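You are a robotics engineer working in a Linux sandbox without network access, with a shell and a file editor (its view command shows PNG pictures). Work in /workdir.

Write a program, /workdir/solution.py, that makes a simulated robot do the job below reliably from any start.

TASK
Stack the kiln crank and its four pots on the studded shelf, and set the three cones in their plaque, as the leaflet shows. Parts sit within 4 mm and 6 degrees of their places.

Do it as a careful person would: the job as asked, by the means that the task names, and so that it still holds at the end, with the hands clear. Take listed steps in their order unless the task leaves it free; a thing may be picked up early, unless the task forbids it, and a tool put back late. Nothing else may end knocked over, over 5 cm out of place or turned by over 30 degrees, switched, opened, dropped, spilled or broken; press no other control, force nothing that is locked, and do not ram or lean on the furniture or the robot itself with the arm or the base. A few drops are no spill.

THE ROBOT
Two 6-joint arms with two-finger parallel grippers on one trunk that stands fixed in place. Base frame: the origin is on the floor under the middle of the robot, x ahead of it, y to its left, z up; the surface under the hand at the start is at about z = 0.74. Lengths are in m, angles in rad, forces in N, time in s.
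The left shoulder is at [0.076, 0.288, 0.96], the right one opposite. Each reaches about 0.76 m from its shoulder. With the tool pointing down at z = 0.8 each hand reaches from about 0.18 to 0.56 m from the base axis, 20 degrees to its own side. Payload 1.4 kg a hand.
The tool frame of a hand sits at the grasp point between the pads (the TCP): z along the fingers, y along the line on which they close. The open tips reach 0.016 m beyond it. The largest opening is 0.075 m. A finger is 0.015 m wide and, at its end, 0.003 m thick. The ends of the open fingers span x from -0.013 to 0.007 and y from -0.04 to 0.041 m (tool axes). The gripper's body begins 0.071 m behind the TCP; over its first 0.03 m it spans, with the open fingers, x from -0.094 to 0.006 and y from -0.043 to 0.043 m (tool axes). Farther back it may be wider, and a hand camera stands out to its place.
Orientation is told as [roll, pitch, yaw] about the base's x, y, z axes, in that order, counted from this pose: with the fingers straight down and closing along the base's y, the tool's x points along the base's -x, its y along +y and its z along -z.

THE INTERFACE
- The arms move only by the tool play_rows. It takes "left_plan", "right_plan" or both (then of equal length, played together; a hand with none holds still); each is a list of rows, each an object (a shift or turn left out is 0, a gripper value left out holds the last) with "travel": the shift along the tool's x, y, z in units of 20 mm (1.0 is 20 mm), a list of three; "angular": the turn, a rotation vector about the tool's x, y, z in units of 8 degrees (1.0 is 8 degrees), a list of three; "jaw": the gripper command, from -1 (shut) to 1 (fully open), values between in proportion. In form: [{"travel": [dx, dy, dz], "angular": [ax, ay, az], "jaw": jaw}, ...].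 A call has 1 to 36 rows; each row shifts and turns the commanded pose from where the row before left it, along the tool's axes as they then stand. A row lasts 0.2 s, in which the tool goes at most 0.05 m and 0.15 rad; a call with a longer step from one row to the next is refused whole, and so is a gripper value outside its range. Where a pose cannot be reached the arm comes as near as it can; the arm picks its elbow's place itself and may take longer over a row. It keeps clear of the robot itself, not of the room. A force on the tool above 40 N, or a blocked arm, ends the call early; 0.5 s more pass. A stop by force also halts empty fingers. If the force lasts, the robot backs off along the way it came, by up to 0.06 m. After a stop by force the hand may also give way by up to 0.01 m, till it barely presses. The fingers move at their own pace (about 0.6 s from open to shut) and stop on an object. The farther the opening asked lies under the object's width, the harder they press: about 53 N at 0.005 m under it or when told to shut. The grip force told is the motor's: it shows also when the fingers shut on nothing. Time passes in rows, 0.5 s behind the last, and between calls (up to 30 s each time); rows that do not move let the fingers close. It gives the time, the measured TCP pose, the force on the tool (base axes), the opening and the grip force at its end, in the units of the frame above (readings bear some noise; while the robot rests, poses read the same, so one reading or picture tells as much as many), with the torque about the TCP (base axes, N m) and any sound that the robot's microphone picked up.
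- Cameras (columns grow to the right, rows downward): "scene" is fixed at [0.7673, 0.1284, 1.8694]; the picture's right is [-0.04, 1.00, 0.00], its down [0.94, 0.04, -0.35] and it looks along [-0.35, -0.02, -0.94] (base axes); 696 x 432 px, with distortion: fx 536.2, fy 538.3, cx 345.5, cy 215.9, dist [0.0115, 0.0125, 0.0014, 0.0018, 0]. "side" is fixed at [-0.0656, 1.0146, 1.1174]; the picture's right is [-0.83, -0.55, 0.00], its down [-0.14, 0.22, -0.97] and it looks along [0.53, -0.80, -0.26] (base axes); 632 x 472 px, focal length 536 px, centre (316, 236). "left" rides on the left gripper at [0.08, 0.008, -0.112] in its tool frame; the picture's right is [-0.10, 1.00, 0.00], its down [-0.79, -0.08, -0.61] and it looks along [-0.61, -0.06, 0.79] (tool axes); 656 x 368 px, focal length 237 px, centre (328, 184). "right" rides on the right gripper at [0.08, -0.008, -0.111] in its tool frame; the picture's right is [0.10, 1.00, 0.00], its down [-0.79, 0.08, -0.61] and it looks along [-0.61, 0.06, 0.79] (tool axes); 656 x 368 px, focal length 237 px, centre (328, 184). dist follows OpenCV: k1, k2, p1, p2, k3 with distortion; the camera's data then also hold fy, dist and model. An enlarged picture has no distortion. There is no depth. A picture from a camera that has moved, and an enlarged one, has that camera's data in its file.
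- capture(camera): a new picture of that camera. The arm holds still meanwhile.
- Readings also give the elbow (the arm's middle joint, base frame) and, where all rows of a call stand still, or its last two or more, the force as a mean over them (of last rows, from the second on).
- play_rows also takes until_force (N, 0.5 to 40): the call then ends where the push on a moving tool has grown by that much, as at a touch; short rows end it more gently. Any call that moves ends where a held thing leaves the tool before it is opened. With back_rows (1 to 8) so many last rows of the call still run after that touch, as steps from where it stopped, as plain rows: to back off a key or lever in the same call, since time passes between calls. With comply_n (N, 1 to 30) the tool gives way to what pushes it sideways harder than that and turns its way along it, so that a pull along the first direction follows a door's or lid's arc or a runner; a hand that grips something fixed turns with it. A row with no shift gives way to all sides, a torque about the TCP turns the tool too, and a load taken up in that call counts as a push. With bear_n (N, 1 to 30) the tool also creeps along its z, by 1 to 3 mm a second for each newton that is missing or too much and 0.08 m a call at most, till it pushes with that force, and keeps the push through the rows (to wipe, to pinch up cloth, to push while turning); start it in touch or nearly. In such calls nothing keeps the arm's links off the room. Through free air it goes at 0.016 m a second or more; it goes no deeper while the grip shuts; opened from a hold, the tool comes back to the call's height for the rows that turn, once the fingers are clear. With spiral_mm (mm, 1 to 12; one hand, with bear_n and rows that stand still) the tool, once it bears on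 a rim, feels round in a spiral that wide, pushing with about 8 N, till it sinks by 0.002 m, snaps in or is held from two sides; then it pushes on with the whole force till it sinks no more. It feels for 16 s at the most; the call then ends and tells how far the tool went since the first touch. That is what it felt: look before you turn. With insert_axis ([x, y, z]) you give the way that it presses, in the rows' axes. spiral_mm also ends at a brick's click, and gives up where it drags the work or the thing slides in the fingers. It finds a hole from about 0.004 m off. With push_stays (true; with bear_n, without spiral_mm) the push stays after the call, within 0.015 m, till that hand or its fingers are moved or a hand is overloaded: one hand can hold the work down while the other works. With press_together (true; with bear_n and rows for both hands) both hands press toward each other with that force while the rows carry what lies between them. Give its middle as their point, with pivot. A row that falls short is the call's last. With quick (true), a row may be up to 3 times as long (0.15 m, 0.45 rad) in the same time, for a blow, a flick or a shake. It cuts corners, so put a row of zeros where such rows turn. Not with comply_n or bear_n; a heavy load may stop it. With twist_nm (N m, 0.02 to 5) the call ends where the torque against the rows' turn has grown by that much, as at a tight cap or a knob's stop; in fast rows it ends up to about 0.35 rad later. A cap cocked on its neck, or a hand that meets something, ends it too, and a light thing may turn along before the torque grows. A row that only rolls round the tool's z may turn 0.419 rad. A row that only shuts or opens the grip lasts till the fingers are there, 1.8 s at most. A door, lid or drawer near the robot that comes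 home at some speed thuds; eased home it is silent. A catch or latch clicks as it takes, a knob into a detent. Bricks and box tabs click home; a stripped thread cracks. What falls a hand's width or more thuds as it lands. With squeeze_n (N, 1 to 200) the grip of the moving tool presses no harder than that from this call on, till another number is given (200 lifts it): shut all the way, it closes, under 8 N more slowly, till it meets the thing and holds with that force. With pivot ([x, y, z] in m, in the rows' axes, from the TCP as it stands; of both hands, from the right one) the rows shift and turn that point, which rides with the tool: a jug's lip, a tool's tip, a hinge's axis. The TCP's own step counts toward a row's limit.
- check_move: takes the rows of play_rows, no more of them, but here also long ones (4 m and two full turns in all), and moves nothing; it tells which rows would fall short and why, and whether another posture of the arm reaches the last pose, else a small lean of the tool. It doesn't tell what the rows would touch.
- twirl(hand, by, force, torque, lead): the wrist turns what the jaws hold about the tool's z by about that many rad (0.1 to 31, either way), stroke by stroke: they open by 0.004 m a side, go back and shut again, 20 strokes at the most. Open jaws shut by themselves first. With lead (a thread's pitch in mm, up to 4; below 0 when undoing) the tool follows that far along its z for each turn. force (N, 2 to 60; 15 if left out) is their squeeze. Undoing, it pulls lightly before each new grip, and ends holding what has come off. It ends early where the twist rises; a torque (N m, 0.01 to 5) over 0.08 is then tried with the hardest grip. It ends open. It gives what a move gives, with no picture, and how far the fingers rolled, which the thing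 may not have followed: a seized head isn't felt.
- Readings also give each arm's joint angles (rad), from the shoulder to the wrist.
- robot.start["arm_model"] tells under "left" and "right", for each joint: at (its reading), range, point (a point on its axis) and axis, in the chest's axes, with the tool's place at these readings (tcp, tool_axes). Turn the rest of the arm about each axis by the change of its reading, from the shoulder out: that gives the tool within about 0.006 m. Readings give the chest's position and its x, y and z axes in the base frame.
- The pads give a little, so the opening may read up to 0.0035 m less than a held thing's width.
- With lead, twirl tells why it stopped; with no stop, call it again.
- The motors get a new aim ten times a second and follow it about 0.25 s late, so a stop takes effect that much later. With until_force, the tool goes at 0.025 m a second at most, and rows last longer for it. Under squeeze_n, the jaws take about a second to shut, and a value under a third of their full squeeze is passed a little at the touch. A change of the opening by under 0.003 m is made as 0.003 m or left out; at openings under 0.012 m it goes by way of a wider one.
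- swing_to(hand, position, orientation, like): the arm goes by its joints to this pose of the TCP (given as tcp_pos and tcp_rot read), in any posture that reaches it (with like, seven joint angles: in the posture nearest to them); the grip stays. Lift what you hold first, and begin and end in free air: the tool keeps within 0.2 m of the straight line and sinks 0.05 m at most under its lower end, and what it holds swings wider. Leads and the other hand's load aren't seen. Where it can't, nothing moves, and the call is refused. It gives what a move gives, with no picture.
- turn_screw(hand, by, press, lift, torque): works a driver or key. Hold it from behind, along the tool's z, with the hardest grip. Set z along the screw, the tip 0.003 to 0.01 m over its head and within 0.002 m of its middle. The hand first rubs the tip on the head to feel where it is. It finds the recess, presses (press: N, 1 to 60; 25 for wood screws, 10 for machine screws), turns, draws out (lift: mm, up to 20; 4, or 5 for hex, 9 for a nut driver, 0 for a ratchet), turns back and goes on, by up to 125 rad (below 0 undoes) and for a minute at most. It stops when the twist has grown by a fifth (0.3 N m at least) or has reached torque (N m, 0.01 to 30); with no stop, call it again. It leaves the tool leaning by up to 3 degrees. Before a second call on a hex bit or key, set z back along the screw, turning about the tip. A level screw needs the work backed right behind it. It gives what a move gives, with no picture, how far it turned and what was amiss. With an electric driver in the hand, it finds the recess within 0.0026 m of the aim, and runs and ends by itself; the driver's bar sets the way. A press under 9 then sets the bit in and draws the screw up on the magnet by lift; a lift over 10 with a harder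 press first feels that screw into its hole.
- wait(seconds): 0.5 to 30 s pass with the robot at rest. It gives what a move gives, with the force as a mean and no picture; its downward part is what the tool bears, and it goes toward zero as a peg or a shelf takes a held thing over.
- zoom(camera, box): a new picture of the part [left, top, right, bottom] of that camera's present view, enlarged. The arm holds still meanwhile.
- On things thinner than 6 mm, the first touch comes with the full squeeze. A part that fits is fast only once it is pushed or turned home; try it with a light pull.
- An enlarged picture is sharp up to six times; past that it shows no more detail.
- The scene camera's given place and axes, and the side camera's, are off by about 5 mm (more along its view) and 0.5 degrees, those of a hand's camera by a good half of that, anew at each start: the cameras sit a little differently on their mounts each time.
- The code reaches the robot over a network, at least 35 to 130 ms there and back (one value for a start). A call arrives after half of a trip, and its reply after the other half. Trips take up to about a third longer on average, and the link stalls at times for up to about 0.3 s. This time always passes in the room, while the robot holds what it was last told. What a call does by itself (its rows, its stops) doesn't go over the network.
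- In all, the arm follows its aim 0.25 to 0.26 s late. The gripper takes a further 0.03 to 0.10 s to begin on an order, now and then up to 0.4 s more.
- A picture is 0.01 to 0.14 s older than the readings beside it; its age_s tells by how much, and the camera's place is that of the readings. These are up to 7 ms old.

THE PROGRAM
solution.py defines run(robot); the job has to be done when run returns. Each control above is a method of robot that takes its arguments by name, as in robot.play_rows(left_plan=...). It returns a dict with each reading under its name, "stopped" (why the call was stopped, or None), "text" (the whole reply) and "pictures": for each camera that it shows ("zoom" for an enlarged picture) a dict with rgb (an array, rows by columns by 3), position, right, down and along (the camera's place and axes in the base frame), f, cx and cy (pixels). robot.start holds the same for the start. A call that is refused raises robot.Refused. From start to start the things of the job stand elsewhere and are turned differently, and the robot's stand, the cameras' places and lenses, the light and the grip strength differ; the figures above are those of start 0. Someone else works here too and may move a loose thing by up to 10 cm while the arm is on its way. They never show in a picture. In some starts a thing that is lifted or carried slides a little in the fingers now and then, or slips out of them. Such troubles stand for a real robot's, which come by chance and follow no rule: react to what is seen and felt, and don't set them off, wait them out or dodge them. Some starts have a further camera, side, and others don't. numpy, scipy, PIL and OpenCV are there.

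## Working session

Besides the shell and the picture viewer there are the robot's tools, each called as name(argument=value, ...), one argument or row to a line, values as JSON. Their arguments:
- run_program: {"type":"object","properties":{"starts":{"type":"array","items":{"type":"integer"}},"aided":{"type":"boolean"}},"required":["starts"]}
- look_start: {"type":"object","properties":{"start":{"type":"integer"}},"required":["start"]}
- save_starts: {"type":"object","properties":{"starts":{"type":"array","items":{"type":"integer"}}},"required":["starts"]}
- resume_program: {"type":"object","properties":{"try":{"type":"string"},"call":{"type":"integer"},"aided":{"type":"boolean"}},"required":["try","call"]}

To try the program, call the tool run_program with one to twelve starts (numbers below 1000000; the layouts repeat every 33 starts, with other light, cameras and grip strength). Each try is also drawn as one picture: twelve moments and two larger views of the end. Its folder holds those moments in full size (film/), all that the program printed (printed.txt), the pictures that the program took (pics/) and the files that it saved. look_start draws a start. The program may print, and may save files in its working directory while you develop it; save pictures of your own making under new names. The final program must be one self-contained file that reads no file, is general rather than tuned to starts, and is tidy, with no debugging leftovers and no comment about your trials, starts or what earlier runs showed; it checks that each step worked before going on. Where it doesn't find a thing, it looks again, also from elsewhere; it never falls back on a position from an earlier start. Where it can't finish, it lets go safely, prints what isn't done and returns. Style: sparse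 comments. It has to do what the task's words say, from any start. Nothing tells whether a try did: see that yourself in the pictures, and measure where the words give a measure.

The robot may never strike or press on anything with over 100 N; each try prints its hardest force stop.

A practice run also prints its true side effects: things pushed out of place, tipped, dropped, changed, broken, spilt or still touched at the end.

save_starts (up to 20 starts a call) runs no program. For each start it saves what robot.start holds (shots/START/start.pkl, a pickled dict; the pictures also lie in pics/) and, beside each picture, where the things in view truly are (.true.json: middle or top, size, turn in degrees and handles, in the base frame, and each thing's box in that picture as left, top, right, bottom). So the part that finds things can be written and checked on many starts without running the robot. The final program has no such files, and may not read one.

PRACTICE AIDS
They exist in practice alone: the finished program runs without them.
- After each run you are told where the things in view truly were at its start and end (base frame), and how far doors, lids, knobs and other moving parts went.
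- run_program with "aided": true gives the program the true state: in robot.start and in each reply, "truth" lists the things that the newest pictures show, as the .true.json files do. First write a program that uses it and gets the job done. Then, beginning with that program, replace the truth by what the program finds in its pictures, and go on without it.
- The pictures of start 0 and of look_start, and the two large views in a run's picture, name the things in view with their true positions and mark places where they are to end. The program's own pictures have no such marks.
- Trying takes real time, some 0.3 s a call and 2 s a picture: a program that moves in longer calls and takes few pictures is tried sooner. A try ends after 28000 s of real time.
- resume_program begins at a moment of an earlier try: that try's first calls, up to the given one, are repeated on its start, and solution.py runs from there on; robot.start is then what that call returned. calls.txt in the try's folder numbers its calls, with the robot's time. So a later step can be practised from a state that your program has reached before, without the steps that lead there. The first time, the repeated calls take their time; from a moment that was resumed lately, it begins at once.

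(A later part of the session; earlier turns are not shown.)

run_program(
  starts=[465,467,471,476,478,484,486,490,492,493],
)

```text
start 465: the program ran to its end; ended at 1280 s after 722 calls; force stops 0; side effects: none; picture: runs/049_start465/film.png
truly, at the start (base frame, m): studded kiln shelf middle [0.52, 0.109, 0.752], turned -93.0 degrees; blue sake cup middle [0.603, -0.308, 0.768], turned -88.0 degrees; tall crank pillar middle [0.309, -0.042, 0.785], turned -89.0 degrees; tall crank pillar middle [0.467, -0.244, 0.785], turned -1.0 degrees; tall crank pillar middle [0.545, -0.152, 0.785], turned -111.0 degrees; three-armed setter middle [0.39, 0.328, 0.746], turned -91.0 degrees; pink ramekin middle [0.549, -0.082, 0.755], turned -177.0 degrees; short crank pillar middle [0.409, -0.188, 0.77], turned 142.0 degrees; short crank pillar middle [0.324, -0.198, 0.77], turned -55.0 degrees; short crank pillar middle [0.606, -0.381, 0.77], turned -161.0 degrees; three-armed setter middle [0.594, 0.324, 0.746], turned -87.0 degrees; green ramekin middle [0.384, -0.32, 0.755], turned 115.0 degrees; short crank pillar middle [0.368, 0.066, 0.77], turned 57.0 degrees; short crank pillar middle [0.631, -0.086, 0.77], turned -22.0 degrees; short crank pillar middle [0.523, -0.213, 0.77], turned -104.0 degrees; three-armed setter middle [0.471, 0.527, 0.746], turned -26.0 degrees
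truly, at the end (base frame, m): studded kiln shelf middle [0.52, 0.109, 0.752], turned -93.0 degrees; blue sake cup middle [0.542, 0.108, 0.784], turned -61.0 degrees; tall crank pillar middle [0.614, 0.103, 0.801], turned -47.0 degrees; tall crank pillar middle [0.503, 0.047, 0.801], turned 26.0 degrees; tall crank pillar middle [0.51, 0.172, 0.801], turned -84.0 degrees; three-armed setter middle [0.56, 0.107, 0.936], turned -93.0 degrees; pink ramekin middle [0.543, 0.106, 0.853], turned -150.0 degrees; short crank pillar middle [0.614, 0.104, 0.92], turned 154.0 degrees; short crank pillar middle [0.615, 0.103, 0.868], turned -13.0 degrees; short crank pillar middle [0.503, 0.048, 0.92], turned -119.0 degrees; three-armed setter middle [0.561, 0.106, 0.884], turned -93.0 degrees; green ramekin middle [0.542, 0.108, 0.905], turned 145.0 degrees; short crank pillar middle [0.511, 0.172, 0.868], turned 68.0 degrees; short crank pillar middle [0.511, 0.172, 0.92], turned 4.0 degrees; short crank pillar middle [0.504, 0.048, 0.868], turned -78.0 degrees; three-armed setter middle [0.56, 0.106, 0.832], turned -94.0 degrees
Setback: the left arm was stopped: stopped in row 1 (left hand): the held thing left the tool; the commanded pose is now the measured one
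Done.

start 467: the program ran to its end; ended at 1022 s after 639 calls; force stops 0; side effects: none; picture: runs/049_start467/film.png
truly, at the start (base frame, m): studded kiln shelf middle [0.432, 0.207, 0.752], turned -85.0 degrees; blue sake cup middle [0.507, 0.041, 0.768], turned 93.0 degrees; tall crank pillar middle [0.326, 0.052, 0.785], turned -63.0 degrees; tall crank pillar middle [0.382, -0.16, 0.785], turned 26.0 degrees; tall crank pillar middle [0.456, -0.031, 0.785], turned -83.0 degrees; three-armed setter middle [0.298, 0.412, 0.746], turned -90.0 degrees; pink ramekin middle [0.273, -0.154, 0.755], turned 175.0 degrees; short crank pillar middle [0.214, 0.116, 0.77], turned 169.0 degrees; short crank pillar middle [0.398, -0.003, 0.77], turned 147.0 degrees; short crank pillar middle [0.275, 0.111, 0.77], turned 165.0 degrees; three-armed setter middle [0.464, 0.412, 0.746], turned -89.0 degrees; green ramekin middle [0.406, -0.245, 0.755], turned -138.0 degrees; short crank pillar middle [0.276, -0.262, 0.77], turned 56.0 degrees; short crank pillar middle [0.241, 0.168, 0.77], turned -111.0 degrees; short crank pillar middle [0.334, -0.038, 0.77], turned -152.0 degrees; three-armed setter middle [0.333, 0.612, 0.746], turned -133.0 degrees
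truly, at the end (base frame, m): studded kiln shelf middle [0.432, 0.207, 0.752], turned -85.0 degrees; blue sake cup middle [0.456, 0.209, 0.784], turned 113.0 degrees; tall crank pillar middle [0.527, 0.215, 0.801], turned -21.0 degrees; tall crank pillar middle [0.413, 0.268, 0.801], turned 76.0 degrees; tall crank pillar middle [0.424, 0.144, 0.801], turned -63.0 degrees; three-armed setter middle [0.448, 0.192, 0.832], turned 155.0 degrees; pink ramekin middle [0.455, 0.209, 0.853], turned -135.0 degrees; short crank pillar middle [0.414, 0.268, 0.92], turned -36.0 degrees; short crank pillar middle [0.527, 0.216, 0.868], turned -163.0 degrees; short crank pillar middle [0.425, 0.144, 0.868], turned -145.0 degrees; three-armed setter middle [0.474, 0.211, 0.936], turned -85.0 degrees; green ramekin middle [0.455, 0.209, 0.905], turned -103.0 degrees; short crank pillar middle [0.528, 0.216, 0.92], turned 119.0 degrees; short crank pillar middle [0.426, 0.144, 0.92], turned -91.0 degrees; short crank pillar middle [0.413, 0.268, 0.868], turned -132.0 degrees; three-armed setter middle [0.447, 0.193, 0.884], turned 156.0 degrees
Setback: the plaque is not where it was
Setback: no arm can bring a plaque part to its place
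Setback: no arm can bring a plaque part to its place
Setback: no arm can bring a plaque part to its place
Setback: no arm can bring a plaque part to its place
Setback: no arm can bring a plaque part to its place
Setback: no arm can bring a plaque part to its place
Setback: no arm can bring a plaque part to its place
Setback: no arm can bring a plaque part to its place
Setback: no arm can bring a plaque part to its place
Setback: no arm can bring a plaque part to its place
Not done: the plaque part is not in its place, nor what follows it in the leaflet.

start 471: the program ran to its end; ended at 1535 s after 859 calls; force stops 0; side effects: none; picture: runs/049_start471/film.png
truly, at the start (base frame, m): studded kiln shelf middle [0.561, 0.257, 0.752], turned -89.0 degrees; blue sake cup middle [0.562, -0.083, 0.768], turned 45.0 degrees; tall crank pillar middle [0.41, 0.225, 0.785], turned 39.0 degrees; tall crank pillar middle [0.612, 0.119, 0.785], turned -159.0 degrees; tall crank pillar middle [0.51, 0.116, 0.785], turned 161.0 degrees; three-armed setter middle [0.427, 0.458, 0.746], turned -87.0 degrees; pink ramekin middle [0.669, -0.209, 0.755], turned -86.0 degrees; short crank pillar middle [0.512, 0.005, 0.77], turned -100.0 degrees; short crank pillar middle [0.381, -0.126, 0.77], turned -116.0 degrees; short crank pillar middle [0.361, 0.15, 0.77], turned -172.0 degrees; three-armed setter middle [0.636, 0.478, 0.746], turned -116.0 degrees; green ramekin middle [0.487, -0.209, 0.755], turned 152.0 degrees; short crank pillar middle [0.556, 0.069, 0.77], turned -20.0 degrees; short crank pillar middle [0.389, 0.29, 0.77], turned -108.0 degrees; short crank pillar middle [0.363, 0.233, 0.77], turned 23.0 degrees; three-armed setter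 middle [0.399, 0.657, 0.746], turned 43.0 degrees
truly, at the end (base frame, m): studded kiln shelf middle [0.561, 0.257, 0.752], turned -89.0 degrees; blue sake cup middle [0.585, 0.257, 0.784], turned 45.0 degrees; tall crank pillar middle [0.548, 0.194, 0.801], turned -46.0 degrees; tall crank pillar middle [0.655, 0.258, 0.801], turned -144.0 degrees; tall crank pillar middle [0.546, 0.319, 0.801], turned 159.0 degrees; three-armed setter middle [0.668, 0.201, 0.763], turned -109.0 degrees; pink ramekin middle [0.583, 0.258, 0.853], turned -139.0 degrees; short crank pillar middle [0.546, 0.319, 0.868], turned -80.0 degrees; short crank pillar middle [0.655, 0.259, 0.92], turned -70.0 degrees; short crank pillar middle [0.547, 0.319, 0.92], turned -43.0 degrees; three-armed setter middle [0.574, 0.241, 0.832], turned 151.0 degrees; green ramekin middle [0.584, 0.258, 0.905], turned -147.0 degrees; short crank pillar middle [0.549, 0.194, 0.92], turned -4.0 degrees; short crank pillar middle [0.548, 0.194, 0.868], turned -107.0 degrees; short crank pillar middle [0.655, 0.258, 0.868], turned 12.0 degrees; three-armed setter middle [0.573, 0.273, 0.884], turned 31.0 degrees
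Setback: the left arm was stopped: stopped in row 4 (left hand): the held thing left the tool; the commanded pose is now the measured one
Setback: the left camera does not show what was expected
Setback: no arm can bring a short part to its place
Setback: no arm can bring a setter part to its place
Setback: no arm can bring a setter part to its place
Setback: no arm can bring a setter part to its place
Setback: no arm can bring a setter part to its place
Setback: no arm can bring a setter part to its place
Setback: no arm can bring a setter part to its place
Setback: no arm can bring a setter part to its place
Setback: no arm can bring a setter part to its place
Setback: no arm can bring a setter part to its place
Setback: no arm can bring a setter part to its place
Setback: no arm can bring a setter part to its place
Not done: the setter part is not in its place, nor what follows it in the leaflet.

start 476: the program ran to its end; ended at 1204 s after 783 calls; force stops 0; side effects: none; picture: runs/049_start476/film.png
truly, at the start (base frame, m): studded kiln shelf middle [0.527, 0.206, 0.752], turned -88.0 degrees; blue sake cup middle [0.529, -0.151, 0.768], turned 69.0 degrees; tall crank pillar middle [0.481, 0.063, 0.785], turned 166.0 degrees; tall crank pillar middle [0.618, -0.029, 0.785], turned -123.0 degrees; tall crank pillar middle [0.556, -0.05, 0.785], turned -118.0 degrees; three-armed setter middle [0.384, 0.407, 0.746], turned 88.0 degrees; pink ramekin middle [0.456, -0.271, 0.755], turned -180.0 degrees; short crank pillar middle [0.59, 0.05, 0.77], turned 165.0 degrees; short crank pillar middle [0.438, -0.209, 0.77], turned -115.0 degrees; short crank pillar middle [0.349, 0.001, 0.77], turned -45.0 degrees; three-armed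 setter middle [0.562, 0.406, 0.746], turned -87.0 degrees; green ramekin middle [0.539, -0.268, 0.755], turned 136.0 degrees; short crank pillar middle [0.358, 0.103, 0.77], turned -36.0 degrees; short crank pillar middle [0.319, 0.054, 0.77], turned 56.0 degrees; short crank pillar middle [0.493, -0.025, 0.77], turned 54.0 degrees; three-armed setter middle [0.409, 0.613, 0.746], turned 179.0 degrees
truly, at the end (base frame, m): studded kiln shelf middle [0.527, 0.206, 0.752], turned -88.0 degrees; blue sake cup middle [0.55, 0.206, 0.784], turned 70.0 degrees; tall crank pillar middle [0.621, 0.208, 0.801], turned -177.0 degrees; tall crank pillar middle [0.512, 0.268, 0.801], turned -92.0 degrees; tall crank pillar middle [0.515, 0.144, 0.801], turned -87.0 degrees; three-armed setter middle [0.54, 0.222, 0.832], turned 31.0 degrees; pink ramekin middle [0.548, 0.208, 0.853], turned -73.0 degrees; short crank pillar middle [0.622, 0.209, 0.92], turned 167.0 degrees; short crank pillar middle [0.512, 0.268, 0.92], turned -83.0 degrees; short crank pillar middle [0.512, 0.268, 0.868], turned -28.0 degrees; three-armed setter middle [0.567, 0.207, 0.884], turned -88.0 degrees; green ramekin middle [0.549, 0.207, 0.905], turned -147.0 degrees; short crank pillar middle [0.621, 0.208, 0.868], turned -20.0 degrees; short crank pillar middle [0.515, 0.144, 0.868], turned 72.0 degrees; short crank pillar middle [0.516, 0.143, 0.92], turned 86.0 degrees; three-armed setter middle [0.541, 0.19, 0.936], turned 152.0 degrees
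Done.

start 478: the program ran to its end; ended at 1163 s after 744 calls; force stops 0; side effects: none; picture: runs/049_start478/film.png
truly, at the start (base frame, m): studded kiln shelf middle [0.539, 0.159, 0.752], turned -86.0 degrees; blue sake cup middle [0.592, -0.324, 0.768], turned -123.0 degrees; tall crank pillar middle [0.527, 0.021, 0.785], turned 6.0 degrees; tall crank pillar middle [0.305, -0.072, 0.785], turned 27.0 degrees; tall crank pillar middle [0.473, -0.138, 0.785], turned 172.0 degrees; three-armed setter middle [0.412, 0.365, 0.746], turned -89.0 degrees; pink ramekin middle [0.445, -0.324, 0.755], turned -88.0 degrees; short crank pillar middle [0.568, -0.059, 0.77], turned 37.0 degrees; short crank pillar middle [0.474, -0.072, 0.77], turned 68.0 degrees; short crank pillar middle [0.379, -0.298, 0.77], turned 119.0 degrees; three-armed setter middle [0.568, 0.363, 0.746], turned -92.0 degrees; green ramekin middle [0.457, -0.215, 0.755], turned 21.0 degrees; short crank pillar middle [0.608, -0.119, 0.77], turned -34.0 degrees; short crank pillar middle [0.327, -0.259, 0.77], turned -175.0 degrees; short crank pillar middle [0.334, 0.081, 0.77], turned 103.0 degrees; three-armed setter middle [0.428, 0.565, 0.746], turned 154.0 degrees
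truly, at the end (base frame, m): studded kiln shelf middle [0.539, 0.159, 0.752], turned -86.0 degrees; blue sake cup middle [0.561, 0.161, 0.784], turned -103.0 degrees; tall crank pillar middle [0.632, 0.166, 0.801], turned 26.0 degrees; tall crank pillar middle [0.529, 0.096, 0.801], turned 61.0 degrees; tall crank pillar middle [0.521, 0.22, 0.801], turned -124.0 degrees; three-armed setter middle [0.553, 0.146, 0.884], turned 154.0 degrees; pink ramekin middle [0.561, 0.16, 0.853], turned 66.0 degrees; short crank pillar middle [0.633, 0.166, 0.92], turned 72.0 degrees; short crank pillar middle [0.53, 0.096, 0.868], turned 73.0 degrees; short crank pillar middle [0.521, 0.221, 0.92], turned 139.0 degrees; three-armed setter middle [0.578, 0.161, 0.936], turned -86.0 degrees; green ramekin middle [0.561, 0.162, 0.905], turned 57.0 degrees; short crank pillar middle [0.529, 0.096, 0.92], turned -15.0 degrees; short crank pillar middle [0.52, 0.221, 0.868], turned -123.0 degrees; short crank pillar middle [0.633, 0.166, 0.868], turned 136.0 degrees; three-armed setter middle [0.55, 0.175, 0.832], turned 34.0 degrees
Done.

start 484: the program ran to its end; ended at 1198 s after 700 calls; force stops 0; side effects: none; picture: runs/049_start484/film.png
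truly, at the start (base frame, m): studded kiln shelf middle [0.443, 0.088, 0.752], turned -87.0 degrees; blue sake cup middle [0.529, -0.319, 0.768], turned -80.0 degrees; tall crank pillar middle [0.238, -0.001, 0.785], turned 4.0 degrees; tall crank pillar middle [0.52, -0.08, 0.785], turned 85.0 degrees; tall crank pillar middle [0.289, 0.04, 0.785], turned 98.0 degrees; three-armed setter middle [0.3, 0.315, 0.746], turned 9.0 degrees; pink ramekin middle [0.443, -0.173, 0.755], turned -91.0 degrees; short crank pillar middle [0.41, -0.375, 0.77], turned -5.0 degrees; short crank pillar middle [0.218, 0.064, 0.77], turned 158.0 degrees; short crank pillar middle [0.466, -0.103, 0.77], turned 0.0 degrees; three-armed setter middle [0.482, 0.344, 0.746], turned -93.0 degrees; green ramekin middle [0.335, -0.238, 0.755], turned -104.0 degrees; short crank pillar middle [0.366, -0.062, 0.77], turned -99.0 degrees; short crank pillar middle [0.386, -0.314, 0.77], turned -125.0 degrees; short crank pillar middle [0.238, -0.316, 0.77], turned -120.0 degrees; three-armed setter middle [0.411, 0.522, 0.746], turned -93.0 degrees
truly, at the end (base frame, m): studded kiln shelf middle [0.443, 0.088, 0.752], turned -87.0 degrees; blue sake cup middle [0.465, 0.09, 0.784], turned -32.0 degrees; tall crank pillar middle [0.427, 0.15, 0.801], turned 37.0 degrees; tall crank pillar middle [0.537, 0.092, 0.801], turned 117.0 degrees; tall crank pillar middle [0.432, 0.025, 0.801], turned 116.0 degrees; three-armed setter middle [0.456, 0.103, 0.936], turned 33.0 degrees; pink ramekin middle [0.466, 0.089, 0.853], turned -58.0 degrees; short crank pillar middle [0.537, 0.093, 0.92], turned 13.0 degrees; short crank pillar middle [0.432, 0.025, 0.92], turned -93.0 degrees; short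 crank pillar middle [0.537, 0.092, 0.868], turned 32.0 degrees; three-armed setter middle [0.456, 0.072, 0.884], turned 152.0 degrees; green ramekin middle [0.466, 0.089, 0.905], turned -86.0 degrees; short crank pillar middle [0.426, 0.149, 0.868], turned -82.0 degrees; short crank pillar middle [0.432, 0.024, 0.868], turned -77.0 degrees; short crank pillar middle [0.426, 0.15, 0.92], turned -42.0 degrees; three-armed setter middle [0.457, 0.072, 0.832], turned 153.0 degrees
Done.

start 486: the program ran to its end; ended at 1235 s after 696 calls; force stops 0; side effects: none; picture: runs/049_start486/film.png
truly, at the start (base frame, m): studded kiln shelf middle [0.46, 0.135, 0.752], turned -88.0 degrees; blue sake cup middle [0.546, -0.184, 0.768], turned 7.0 degrees; tall crank pillar middle [0.469, -0.226, 0.785], turned -121.0 degrees; tall crank pillar middle [0.258, -0.124, 0.785], turned -43.0 degrees; tall crank pillar middle [0.496, -0.331, 0.785], turned -171.0 degrees; three-armed setter middle [0.365, 0.359, 0.746], turned -94.0 degrees; pink ramekin middle [0.431, -0.055, 0.755], turned 128.0 degrees; short crank pillar middle [0.444, -0.142, 0.77], turned -28.0 degrees; short crank pillar middle [0.563, -0.067, 0.77], turned 24.0 degrees; short crank pillar middle [0.573, -0.273, 0.77], turned -86.0 degrees; three-armed setter middle [0.523, 0.362, 0.746], turned -90.0 degrees; green ramekin middle [0.401, -0.308, 0.755], turned -103.0 degrees; short crank pillar middle [0.275, 0.241, 0.77], turned -34.0 degrees; short crank pillar middle [0.29, 0.056, 0.77], turned 178.0 degrees; short crank pillar middle [0.323, -0.269, 0.77], turned -88.0 degrees; three-armed setter middle [0.395, 0.561, 0.746], turned 38.0 degrees
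truly, at the end (base frame, m): studded kiln shelf middle [0.46, 0.135, 0.752], turned -88.0 degrees; blue sake cup middle [0.481, 0.136, 0.784], turned 24.0 degrees; tall crank pillar middle [0.445, 0.197, 0.801], turned -75.0 degrees; tall crank pillar middle [0.553, 0.138, 0.801], turned 19.0 degrees; tall crank pillar middle [0.447, 0.072, 0.801], turned -123.0 degrees; three-armed setter middle [0.474, 0.119, 0.884], turned 152.0 degrees; pink ramekin middle [0.482, 0.135, 0.853], turned -170.0 degrees; short crank pillar middle [0.447, 0.072, 0.868], turned -11.0 degrees; short crank pillar middle [0.553, 0.138, 0.92], turned 41.0 degrees; short crank pillar middle [0.447, 0.071, 0.92], turned -39.0 degrees; three-armed setter middle [0.5, 0.136, 0.936], turned -88.0 degrees; green ramekin middle [0.482, 0.137, 0.905], turned -41.0 degrees; short crank pillar middle [0.444, 0.196, 0.868], turned -17.0 degrees; short crank pillar middle [0.553, 0.138, 0.868], turned -151.0 degrees; short crank pillar middle [0.444, 0.195, 0.92], turned -41.0 degrees; three-armed setter middle [0.499, 0.136, 0.832], turned -89.0 degrees
Done.

start 490: the program ran to its end; ended at 1390 s after 840 calls; force stops 0; side effects: none; picture: runs/049_start490/film.png
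truly, at the start (base frame, m): studded kiln shelf middle [0.59, 0.151, 0.752], turned -90.0 degrees; blue sake cup middle [0.66, -0.245, 0.768], turned -37.0 degrees; tall crank pillar middle [0.552, -0.033, 0.785], turned -124.0 degrees; tall crank pillar middle [0.642, -0.036, 0.785], turned 17.0 degrees; tall crank pillar middle [0.529, -0.302, 0.785], turned 35.0 degrees; three-armed setter middle [0.456, 0.358, 0.746], turned -91.0 degrees; pink ramekin middle [0.468, -0.163, 0.755], turned -83.0 degrees; short crank pillar middle [0.674, -0.127, 0.77], turned -179.0 degrees; short crank pillar middle [0.398, 0.037, 0.77], turned -33.0 degrees; short crank pillar middle [0.4, 0.082, 0.77], turned -180.0 degrees; three-armed setter middle [0.623, 0.362, 0.746], turned -90.0 degrees; green ramekin middle [0.432, -0.299, 0.755], turned 33.0 degrees; short crank pillar middle [0.545, -0.098, 0.77], turned -165.0 degrees; short crank pillar middle [0.537, -0.253, 0.77], turned -108.0 degrees; short crank pillar middle [0.375, -0.083, 0.77], turned 16.0 degrees; three-armed setter middle [0.557, 0.582, 0.746], turned 92.0 degrees
truly, at the end (base frame, m): studded kiln shelf middle [0.59, 0.151, 0.752], turned -90.0 degrees; blue sake cup middle [0.612, 0.15, 0.784], turned 98.0 degrees; tall crank pillar middle [0.684, 0.152, 0.801], turned -94.0 degrees; tall crank pillar middle [0.576, 0.089, 0.801], turned 31.0 degrees; tall crank pillar middle [0.577, 0.214, 0.801], turned 109.0 degrees; three-armed setter middle [0.631, 0.152, 0.832], turned -90.0 degrees; pink ramekin middle [0.612, 0.151, 0.853], turned -102.0 degrees; short crank pillar middle [0.576, 0.088, 0.868], turned -148.0 degrees; short crank pillar middle [0.685, 0.152, 0.92], turned 12.0 degrees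; short crank pillar middle [0.577, 0.214, 0.868], turned -103.0 degrees; three-armed setter middle [0.63, 0.151, 0.884], turned -90.0 degrees; green ramekin middle [0.613, 0.151, 0.905], turned 124.0 degrees; short crank pillar middle [0.576, 0.214, 0.92], turned -135.0 degrees; short crank pillar middle [0.576, 0.089, 0.92], turned -60.0 degrees; short crank pillar middle [0.684, 0.152, 0.868], turned 61.0 degrees; three-armed setter middle [0.603, 0.167, 0.936], turned 30.0 degrees
Setback: the left arm was stopped: stopped in row 7 (left hand): the held thing left the tool; the commanded pose is now the measured one
Done.

start 492: the program ran to its end; ended at 1242 s after 752 calls; force stops 0; side effects: none; picture: runs/049_start492/film.png
truly, at the start (base frame, m): studded kiln shelf middle [0.54, 0.157, 0.752], turned -88.0 degrees; blue sake cup middle [0.562, -0.312, 0.768], turned 143.0 degrees; tall crank pillar middle [0.506, -0.181, 0.785], turned 156.0 degrees; tall crank pillar middle [0.469, -0.07, 0.785], turned 90.0 degrees; tall crank pillar middle [0.633, -0.268, 0.785], turned 95.0 degrees; three-armed setter middle [0.387, 0.362, 0.746], turned -95.0 degrees; pink ramekin middle [0.585, 0.002, 0.755], turned -76.0 degrees; short crank pillar middle [0.649, -0.009, 0.77], turned -179.0 degrees; short crank pillar middle [0.452, -0.251, 0.77], turned -100.0 degrees; short crank pillar middle [0.574, -0.066, 0.77], turned -136.0 degrees; three-armed setter middle [0.595, 0.357, 0.746], turned -90.0 degrees; green ramekin middle [0.586, -0.167, 0.755], turned 73.0 degrees; short crank pillar middle [0.456, -0.187, 0.77], turned -168.0 degrees; short crank pillar middle [0.525, -0.101, 0.77], turned -93.0 degrees; short crank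 pillar middle [0.345, 0.095, 0.77], turned -3.0 degrees; three-armed setter middle [0.517, 0.557, 0.746], turned -80.0 degrees
truly, at the end (base frame, m): studded kiln shelf middle [0.54, 0.157, 0.752], turned -88.0 degrees; blue sake cup middle [0.562, 0.158, 0.784], turned -155.0 degrees; tall crank pillar middle [0.529, 0.094, 0.801], turned -172.0 degrees; tall crank pillar middle [0.634, 0.16, 0.801], turned 121.0 degrees; tall crank pillar middle [0.524, 0.218, 0.801], turned 127.0 degrees; three-armed setter middle [0.58, 0.158, 0.936], turned -88.0 degrees; pink ramekin middle [0.564, 0.157, 0.853], turned -60.0 degrees; short crank pillar middle [0.525, 0.219, 0.92], turned 168.0 degrees; short crank pillar middle [0.529, 0.095, 0.868], turned -69.0 degrees; short crank pillar middle [0.634, 0.16, 0.92], turned -120.0 degrees; three-armed setter middle [0.58, 0.159, 0.884], turned -89.0 degrees; green ramekin middle [0.561, 0.158, 0.905], turned 149.0 degrees; short crank pillar middle [0.528, 0.095, 0.92], turned -152.0 degrees; short crank pillar middle [0.525, 0.219, 0.868], turned -61.0 degrees; short crank pillar middle [0.634, 0.16, 0.868], turned 14.0 degrees; three-armed setter middle [0.553, 0.141, 0.832], turned 152.0 degrees
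Done.

start 493: the program ran to its end; ended at 1162 s after 712 calls; force stops 0; side effects: none; picture: runs/049_start493/film.png
truly, at the start (base frame, m): studded kiln shelf middle [0.477, 0.16, 0.752], turned -92.0 degrees; blue sake cup middle [0.565, -0.196, 0.768], turned -62.0 degrees; tall crank pillar middle [0.537, -0.325, 0.785], turned -158.0 degrees; tall crank pillar middle [0.411, -0.338, 0.785], turned 34.0 degrees; tall crank pillar middle [0.48, 0.025, 0.785], turned -170.0 degrees; three-armed setter middle [0.337, 0.424, 0.746], turned 93.0 degrees; pink ramekin middle [0.424, -0.159, 0.755], turned -1.0 degrees; short crank pillar middle [0.269, -0.048, 0.77], turned 40.0 degrees; short crank pillar middle [0.368, -0.271, 0.77], turned 120.0 degrees; short crank pillar middle [0.288, 0.016, 0.77], turned 5.0 degrees; three-armed setter middle [0.504, 0.393, 0.746], turned -90.0 degrees; green ramekin middle [0.446, -0.245, 0.755], turned -121.0 degrees; short crank pillar middle [0.498, -0.093, 0.77], turned 6.0 degrees; short crank pillar middle [0.536, -0.018, 0.77], turned -52.0 degrees; short crank pillar middle [0.436, -0.022, 0.77], turned -66.0 degrees; three-armed setter middle [0.355, 0.638, 0.746], turned 45.0 degrees
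truly, at the end (base frame, m): studded kiln shelf middle [0.477, 0.16, 0.752], turned -92.0 degrees; blue sake cup middle [0.499, 0.158, 0.784], turned -30.0 degrees; tall crank pillar middle [0.459, 0.098, 0.801], turned -116.0 degrees; tall crank pillar middle [0.465, 0.223, 0.801], turned 76.0 degrees; tall crank pillar middle [0.57, 0.157, 0.801], turned -157.0 degrees; three-armed setter middle [0.49, 0.175, 0.832], turned 27.0 degrees; pink ramekin middle [0.497, 0.161, 0.853], turned 12.0 degrees; short crank pillar middle [0.465, 0.223, 0.868], turned 68.0 degrees; short crank pillar middle [0.46, 0.098, 0.92], turned 162.0 degrees; short crank pillar middle [0.46, 0.099, 0.868], turned 48.0 degrees; three-armed setter middle [0.489, 0.143, 0.936], turned 148.0 degrees; green ramekin middle [0.499, 0.161, 0.905], turned -168.0 degrees; short crank pillar middle [0.57, 0.156, 0.92], turned 35.0 degrees; short crank pillar middle [0.57, 0.156, 0.868], turned -39.0 degrees; short crank pillar middle [0.465, 0.223, 0.92], turned -53.0 degrees; three-armed setter middle [0.517, 0.157, 0.884], turned -92.0 degrees
Done.
```

```bash
cd /workdir && cmp solution.py bak/ctx15b/solution.py && echo same && A="465,0.52,0.109,-93 476,0.527,0.206,-88 478,0.539,0.159,-86 484,0.443,0.088,-87 486,0.46,0.135,-88 490,0.59,0.151,-90 492,0.54,0.157,-88 493,0.477,0.16,-92"; timeout 120 python uend.py 049 tmp/a.png $A; timeout 200 python umeas.py 049 $A
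```

```text
same
465 fit 0.79 yellow 1.8 mm 0.0 deg (0.65) plaque 0.4 mm 0.2 deg (0.91) red 0.9 mm -1.0 deg (0.91) teal 0.6 mm -0.7 deg (0.82) purple 0.5 mm -0.2 deg (0.98)
476 fit 0.79 yellow 1.7 mm 0.0 deg (0.62) plaque 1.1 mm -0.8 deg (0.88) red 1.2 mm -0.6 deg (0.90) teal 2.1 mm -0.3 deg (0.96) purple 2.5 mm 0.1 deg (0.90)
478 fit 0.84 yellow 2.4 mm 0.0 deg (0.56) plaque 2.8 mm 0.1 deg (0.90) red 4.1 mm 0.0 deg (0.79) teal 2.2 mm 0.0 deg (0.93) purple 1.7 mm 0.2 deg (0.66)
484 fit 0.80 yellow 1.5 mm 0.0 deg (0.66) plaque 0.9 mm 0.1 deg (0.83) red 1.8 mm 0.3 deg (0.87) teal 0.9 mm -0.1 deg (0.79) purple 0.6 mm -0.3 deg (0.73)
486 fit 0.78 yellow 0.4 mm 0.0 deg (0.67) plaque 1.3 mm -0.1 deg (0.85) red 1.5 mm -0.1 deg (0.92) teal 1.6 mm 0.0 deg (0.91) purple 1.2 mm 0.2 deg (0.92)
490 fit 0.80 yellow 0.6 mm 0.0 deg (0.51) plaque 1.7 mm -0.4 deg (0.86) red 0.2 mm 0.2 deg (0.81) teal 1.9 mm 0.4 deg (0.96) purple 1.8 mm 0.4 deg (0.98)
492 fit 0.80 yellow 1.5 mm 0.0 deg (0.43) plaque 1.2 mm -0.2 deg (0.90) red 1.8 mm 0.2 deg (0.79) teal 1.6 mm 0.8 deg (0.87) purple 1.7 mm 0.3 deg (0.97)
493 fit 0.78 yellow 0.6 mm 0.0 deg (0.59) plaque 1.0 mm 0.3 deg (0.85) red 1.3 mm -1.5 deg (0.65) teal 2.0 mm -1.0 deg (0.77) purple 1.2 mm -0.7 deg (0.84)
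```

View /workdir/runs/049_start467/film.png

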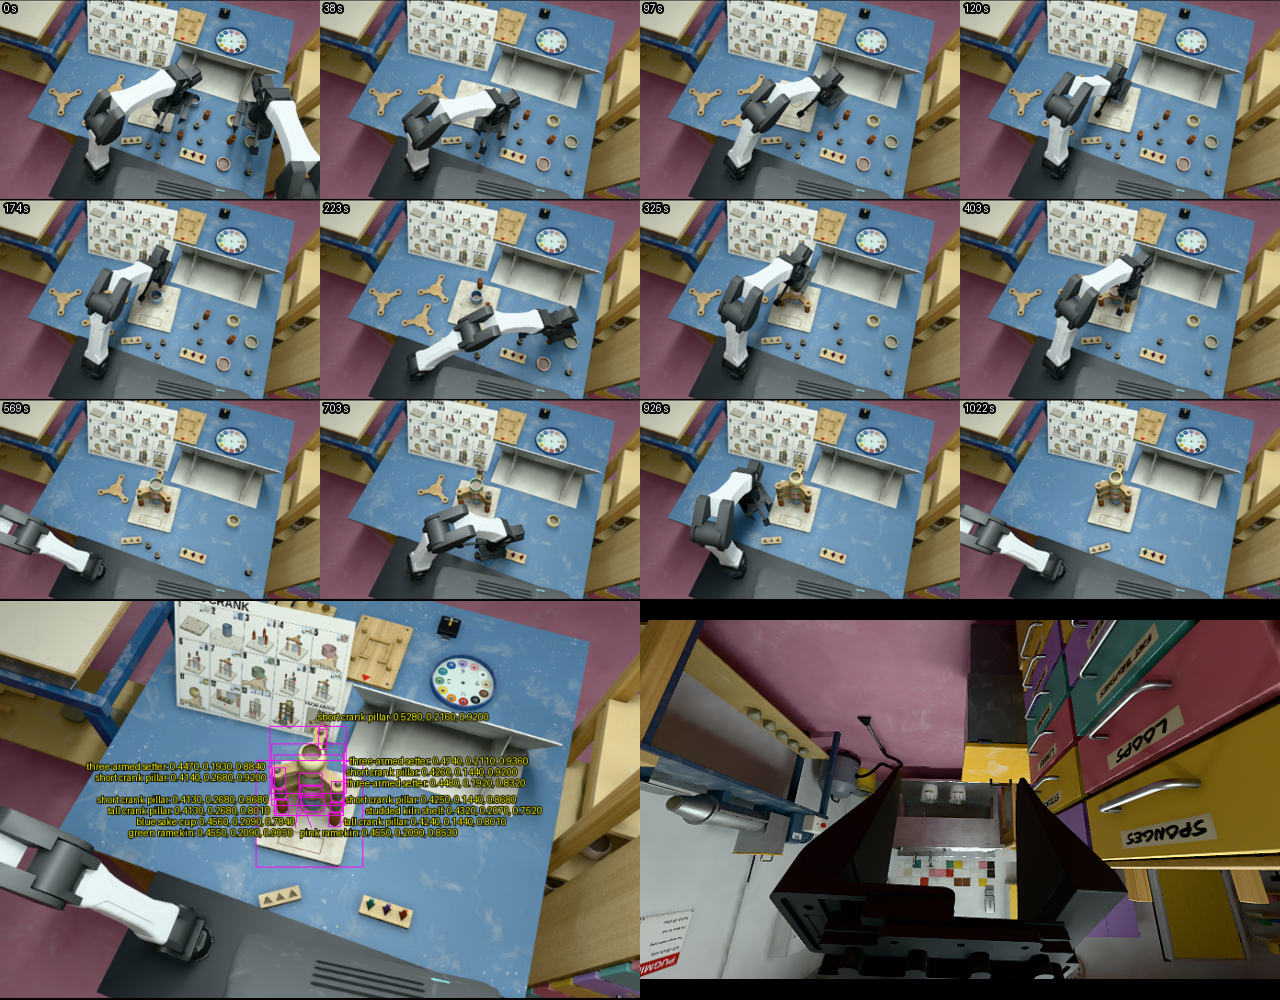

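View /workdir/runs/049_start471/film.png

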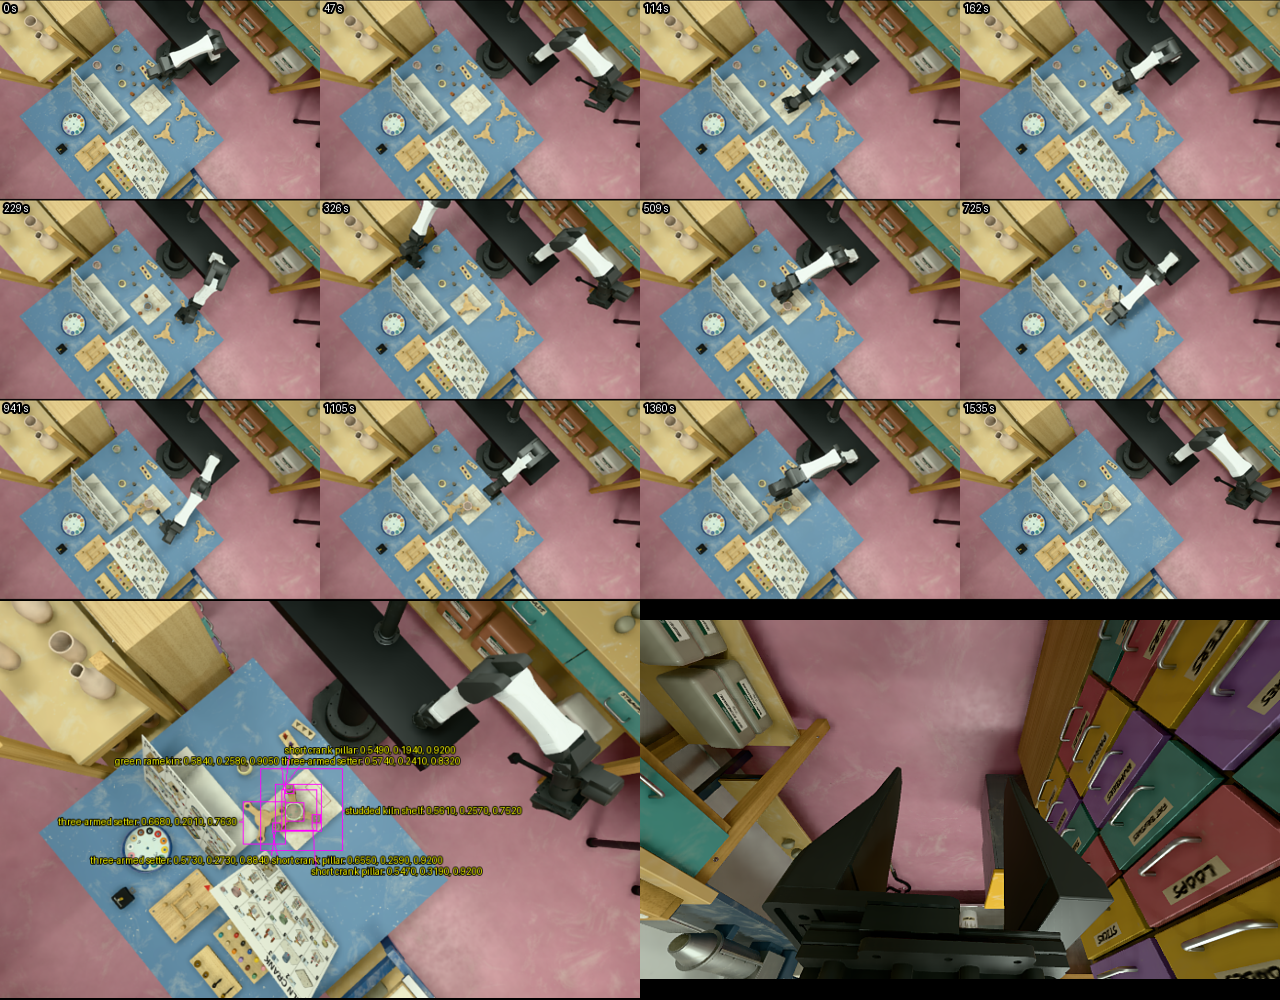

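```bash
cd /workdir && cat runs/049_start467/printed.txt | tail -40; echo ------; cat runs/049_start471/printed.txt | tail -40; ls runs/049_start467
```

```text
Setback: the plaque is not where it was
Setback: no arm can bring a plaque part to its place
Setback: no arm can bring a plaque part to its place
Setback: no arm can bring a plaque part to its place
Setback: no arm can bring a plaque part to its place
Setback: no arm can bring a plaque part to its place
Setback: no arm can bring a plaque part to its place
Setback: no arm can bring a plaque part to its place
Setback: no arm can bring a plaque part to its place
Setback: no arm can bring a plaque part to its place
Setback: no arm can bring a plaque part to its place
Not done: the plaque part is not in its place, nor what follows it in the leaflet.
------
Setback: the left arm was stopped: stopped in row 4 (left hand): the held thing left the tool; the commanded pose is now the measured one
Setback: the left camera does not show what was expected
Setback: no arm can bring a short part to its place
Setback: no arm can bring a setter part to its place
Setback: no arm can bring a setter part to its place
Setback: no arm can bring a setter part to its place
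Setback: no arm can bring a setter part to its place
Setback: no arm can bring a setter part to its place
Setback: no arm can bring a setter part to its place
Setback: no arm can bring a setter part to its place
Setback: no arm can bring a setter part to its place
Setback: no arm can bring a setter part to its place
Setback: no arm can bring a setter part to its place
Setback: no arm can bring a setter part to its place
Not done: the setter part is not in its place, nor what follows it in the leaflet.
calls.txt
film
film.png
pics
printed.txt
solution.py
```

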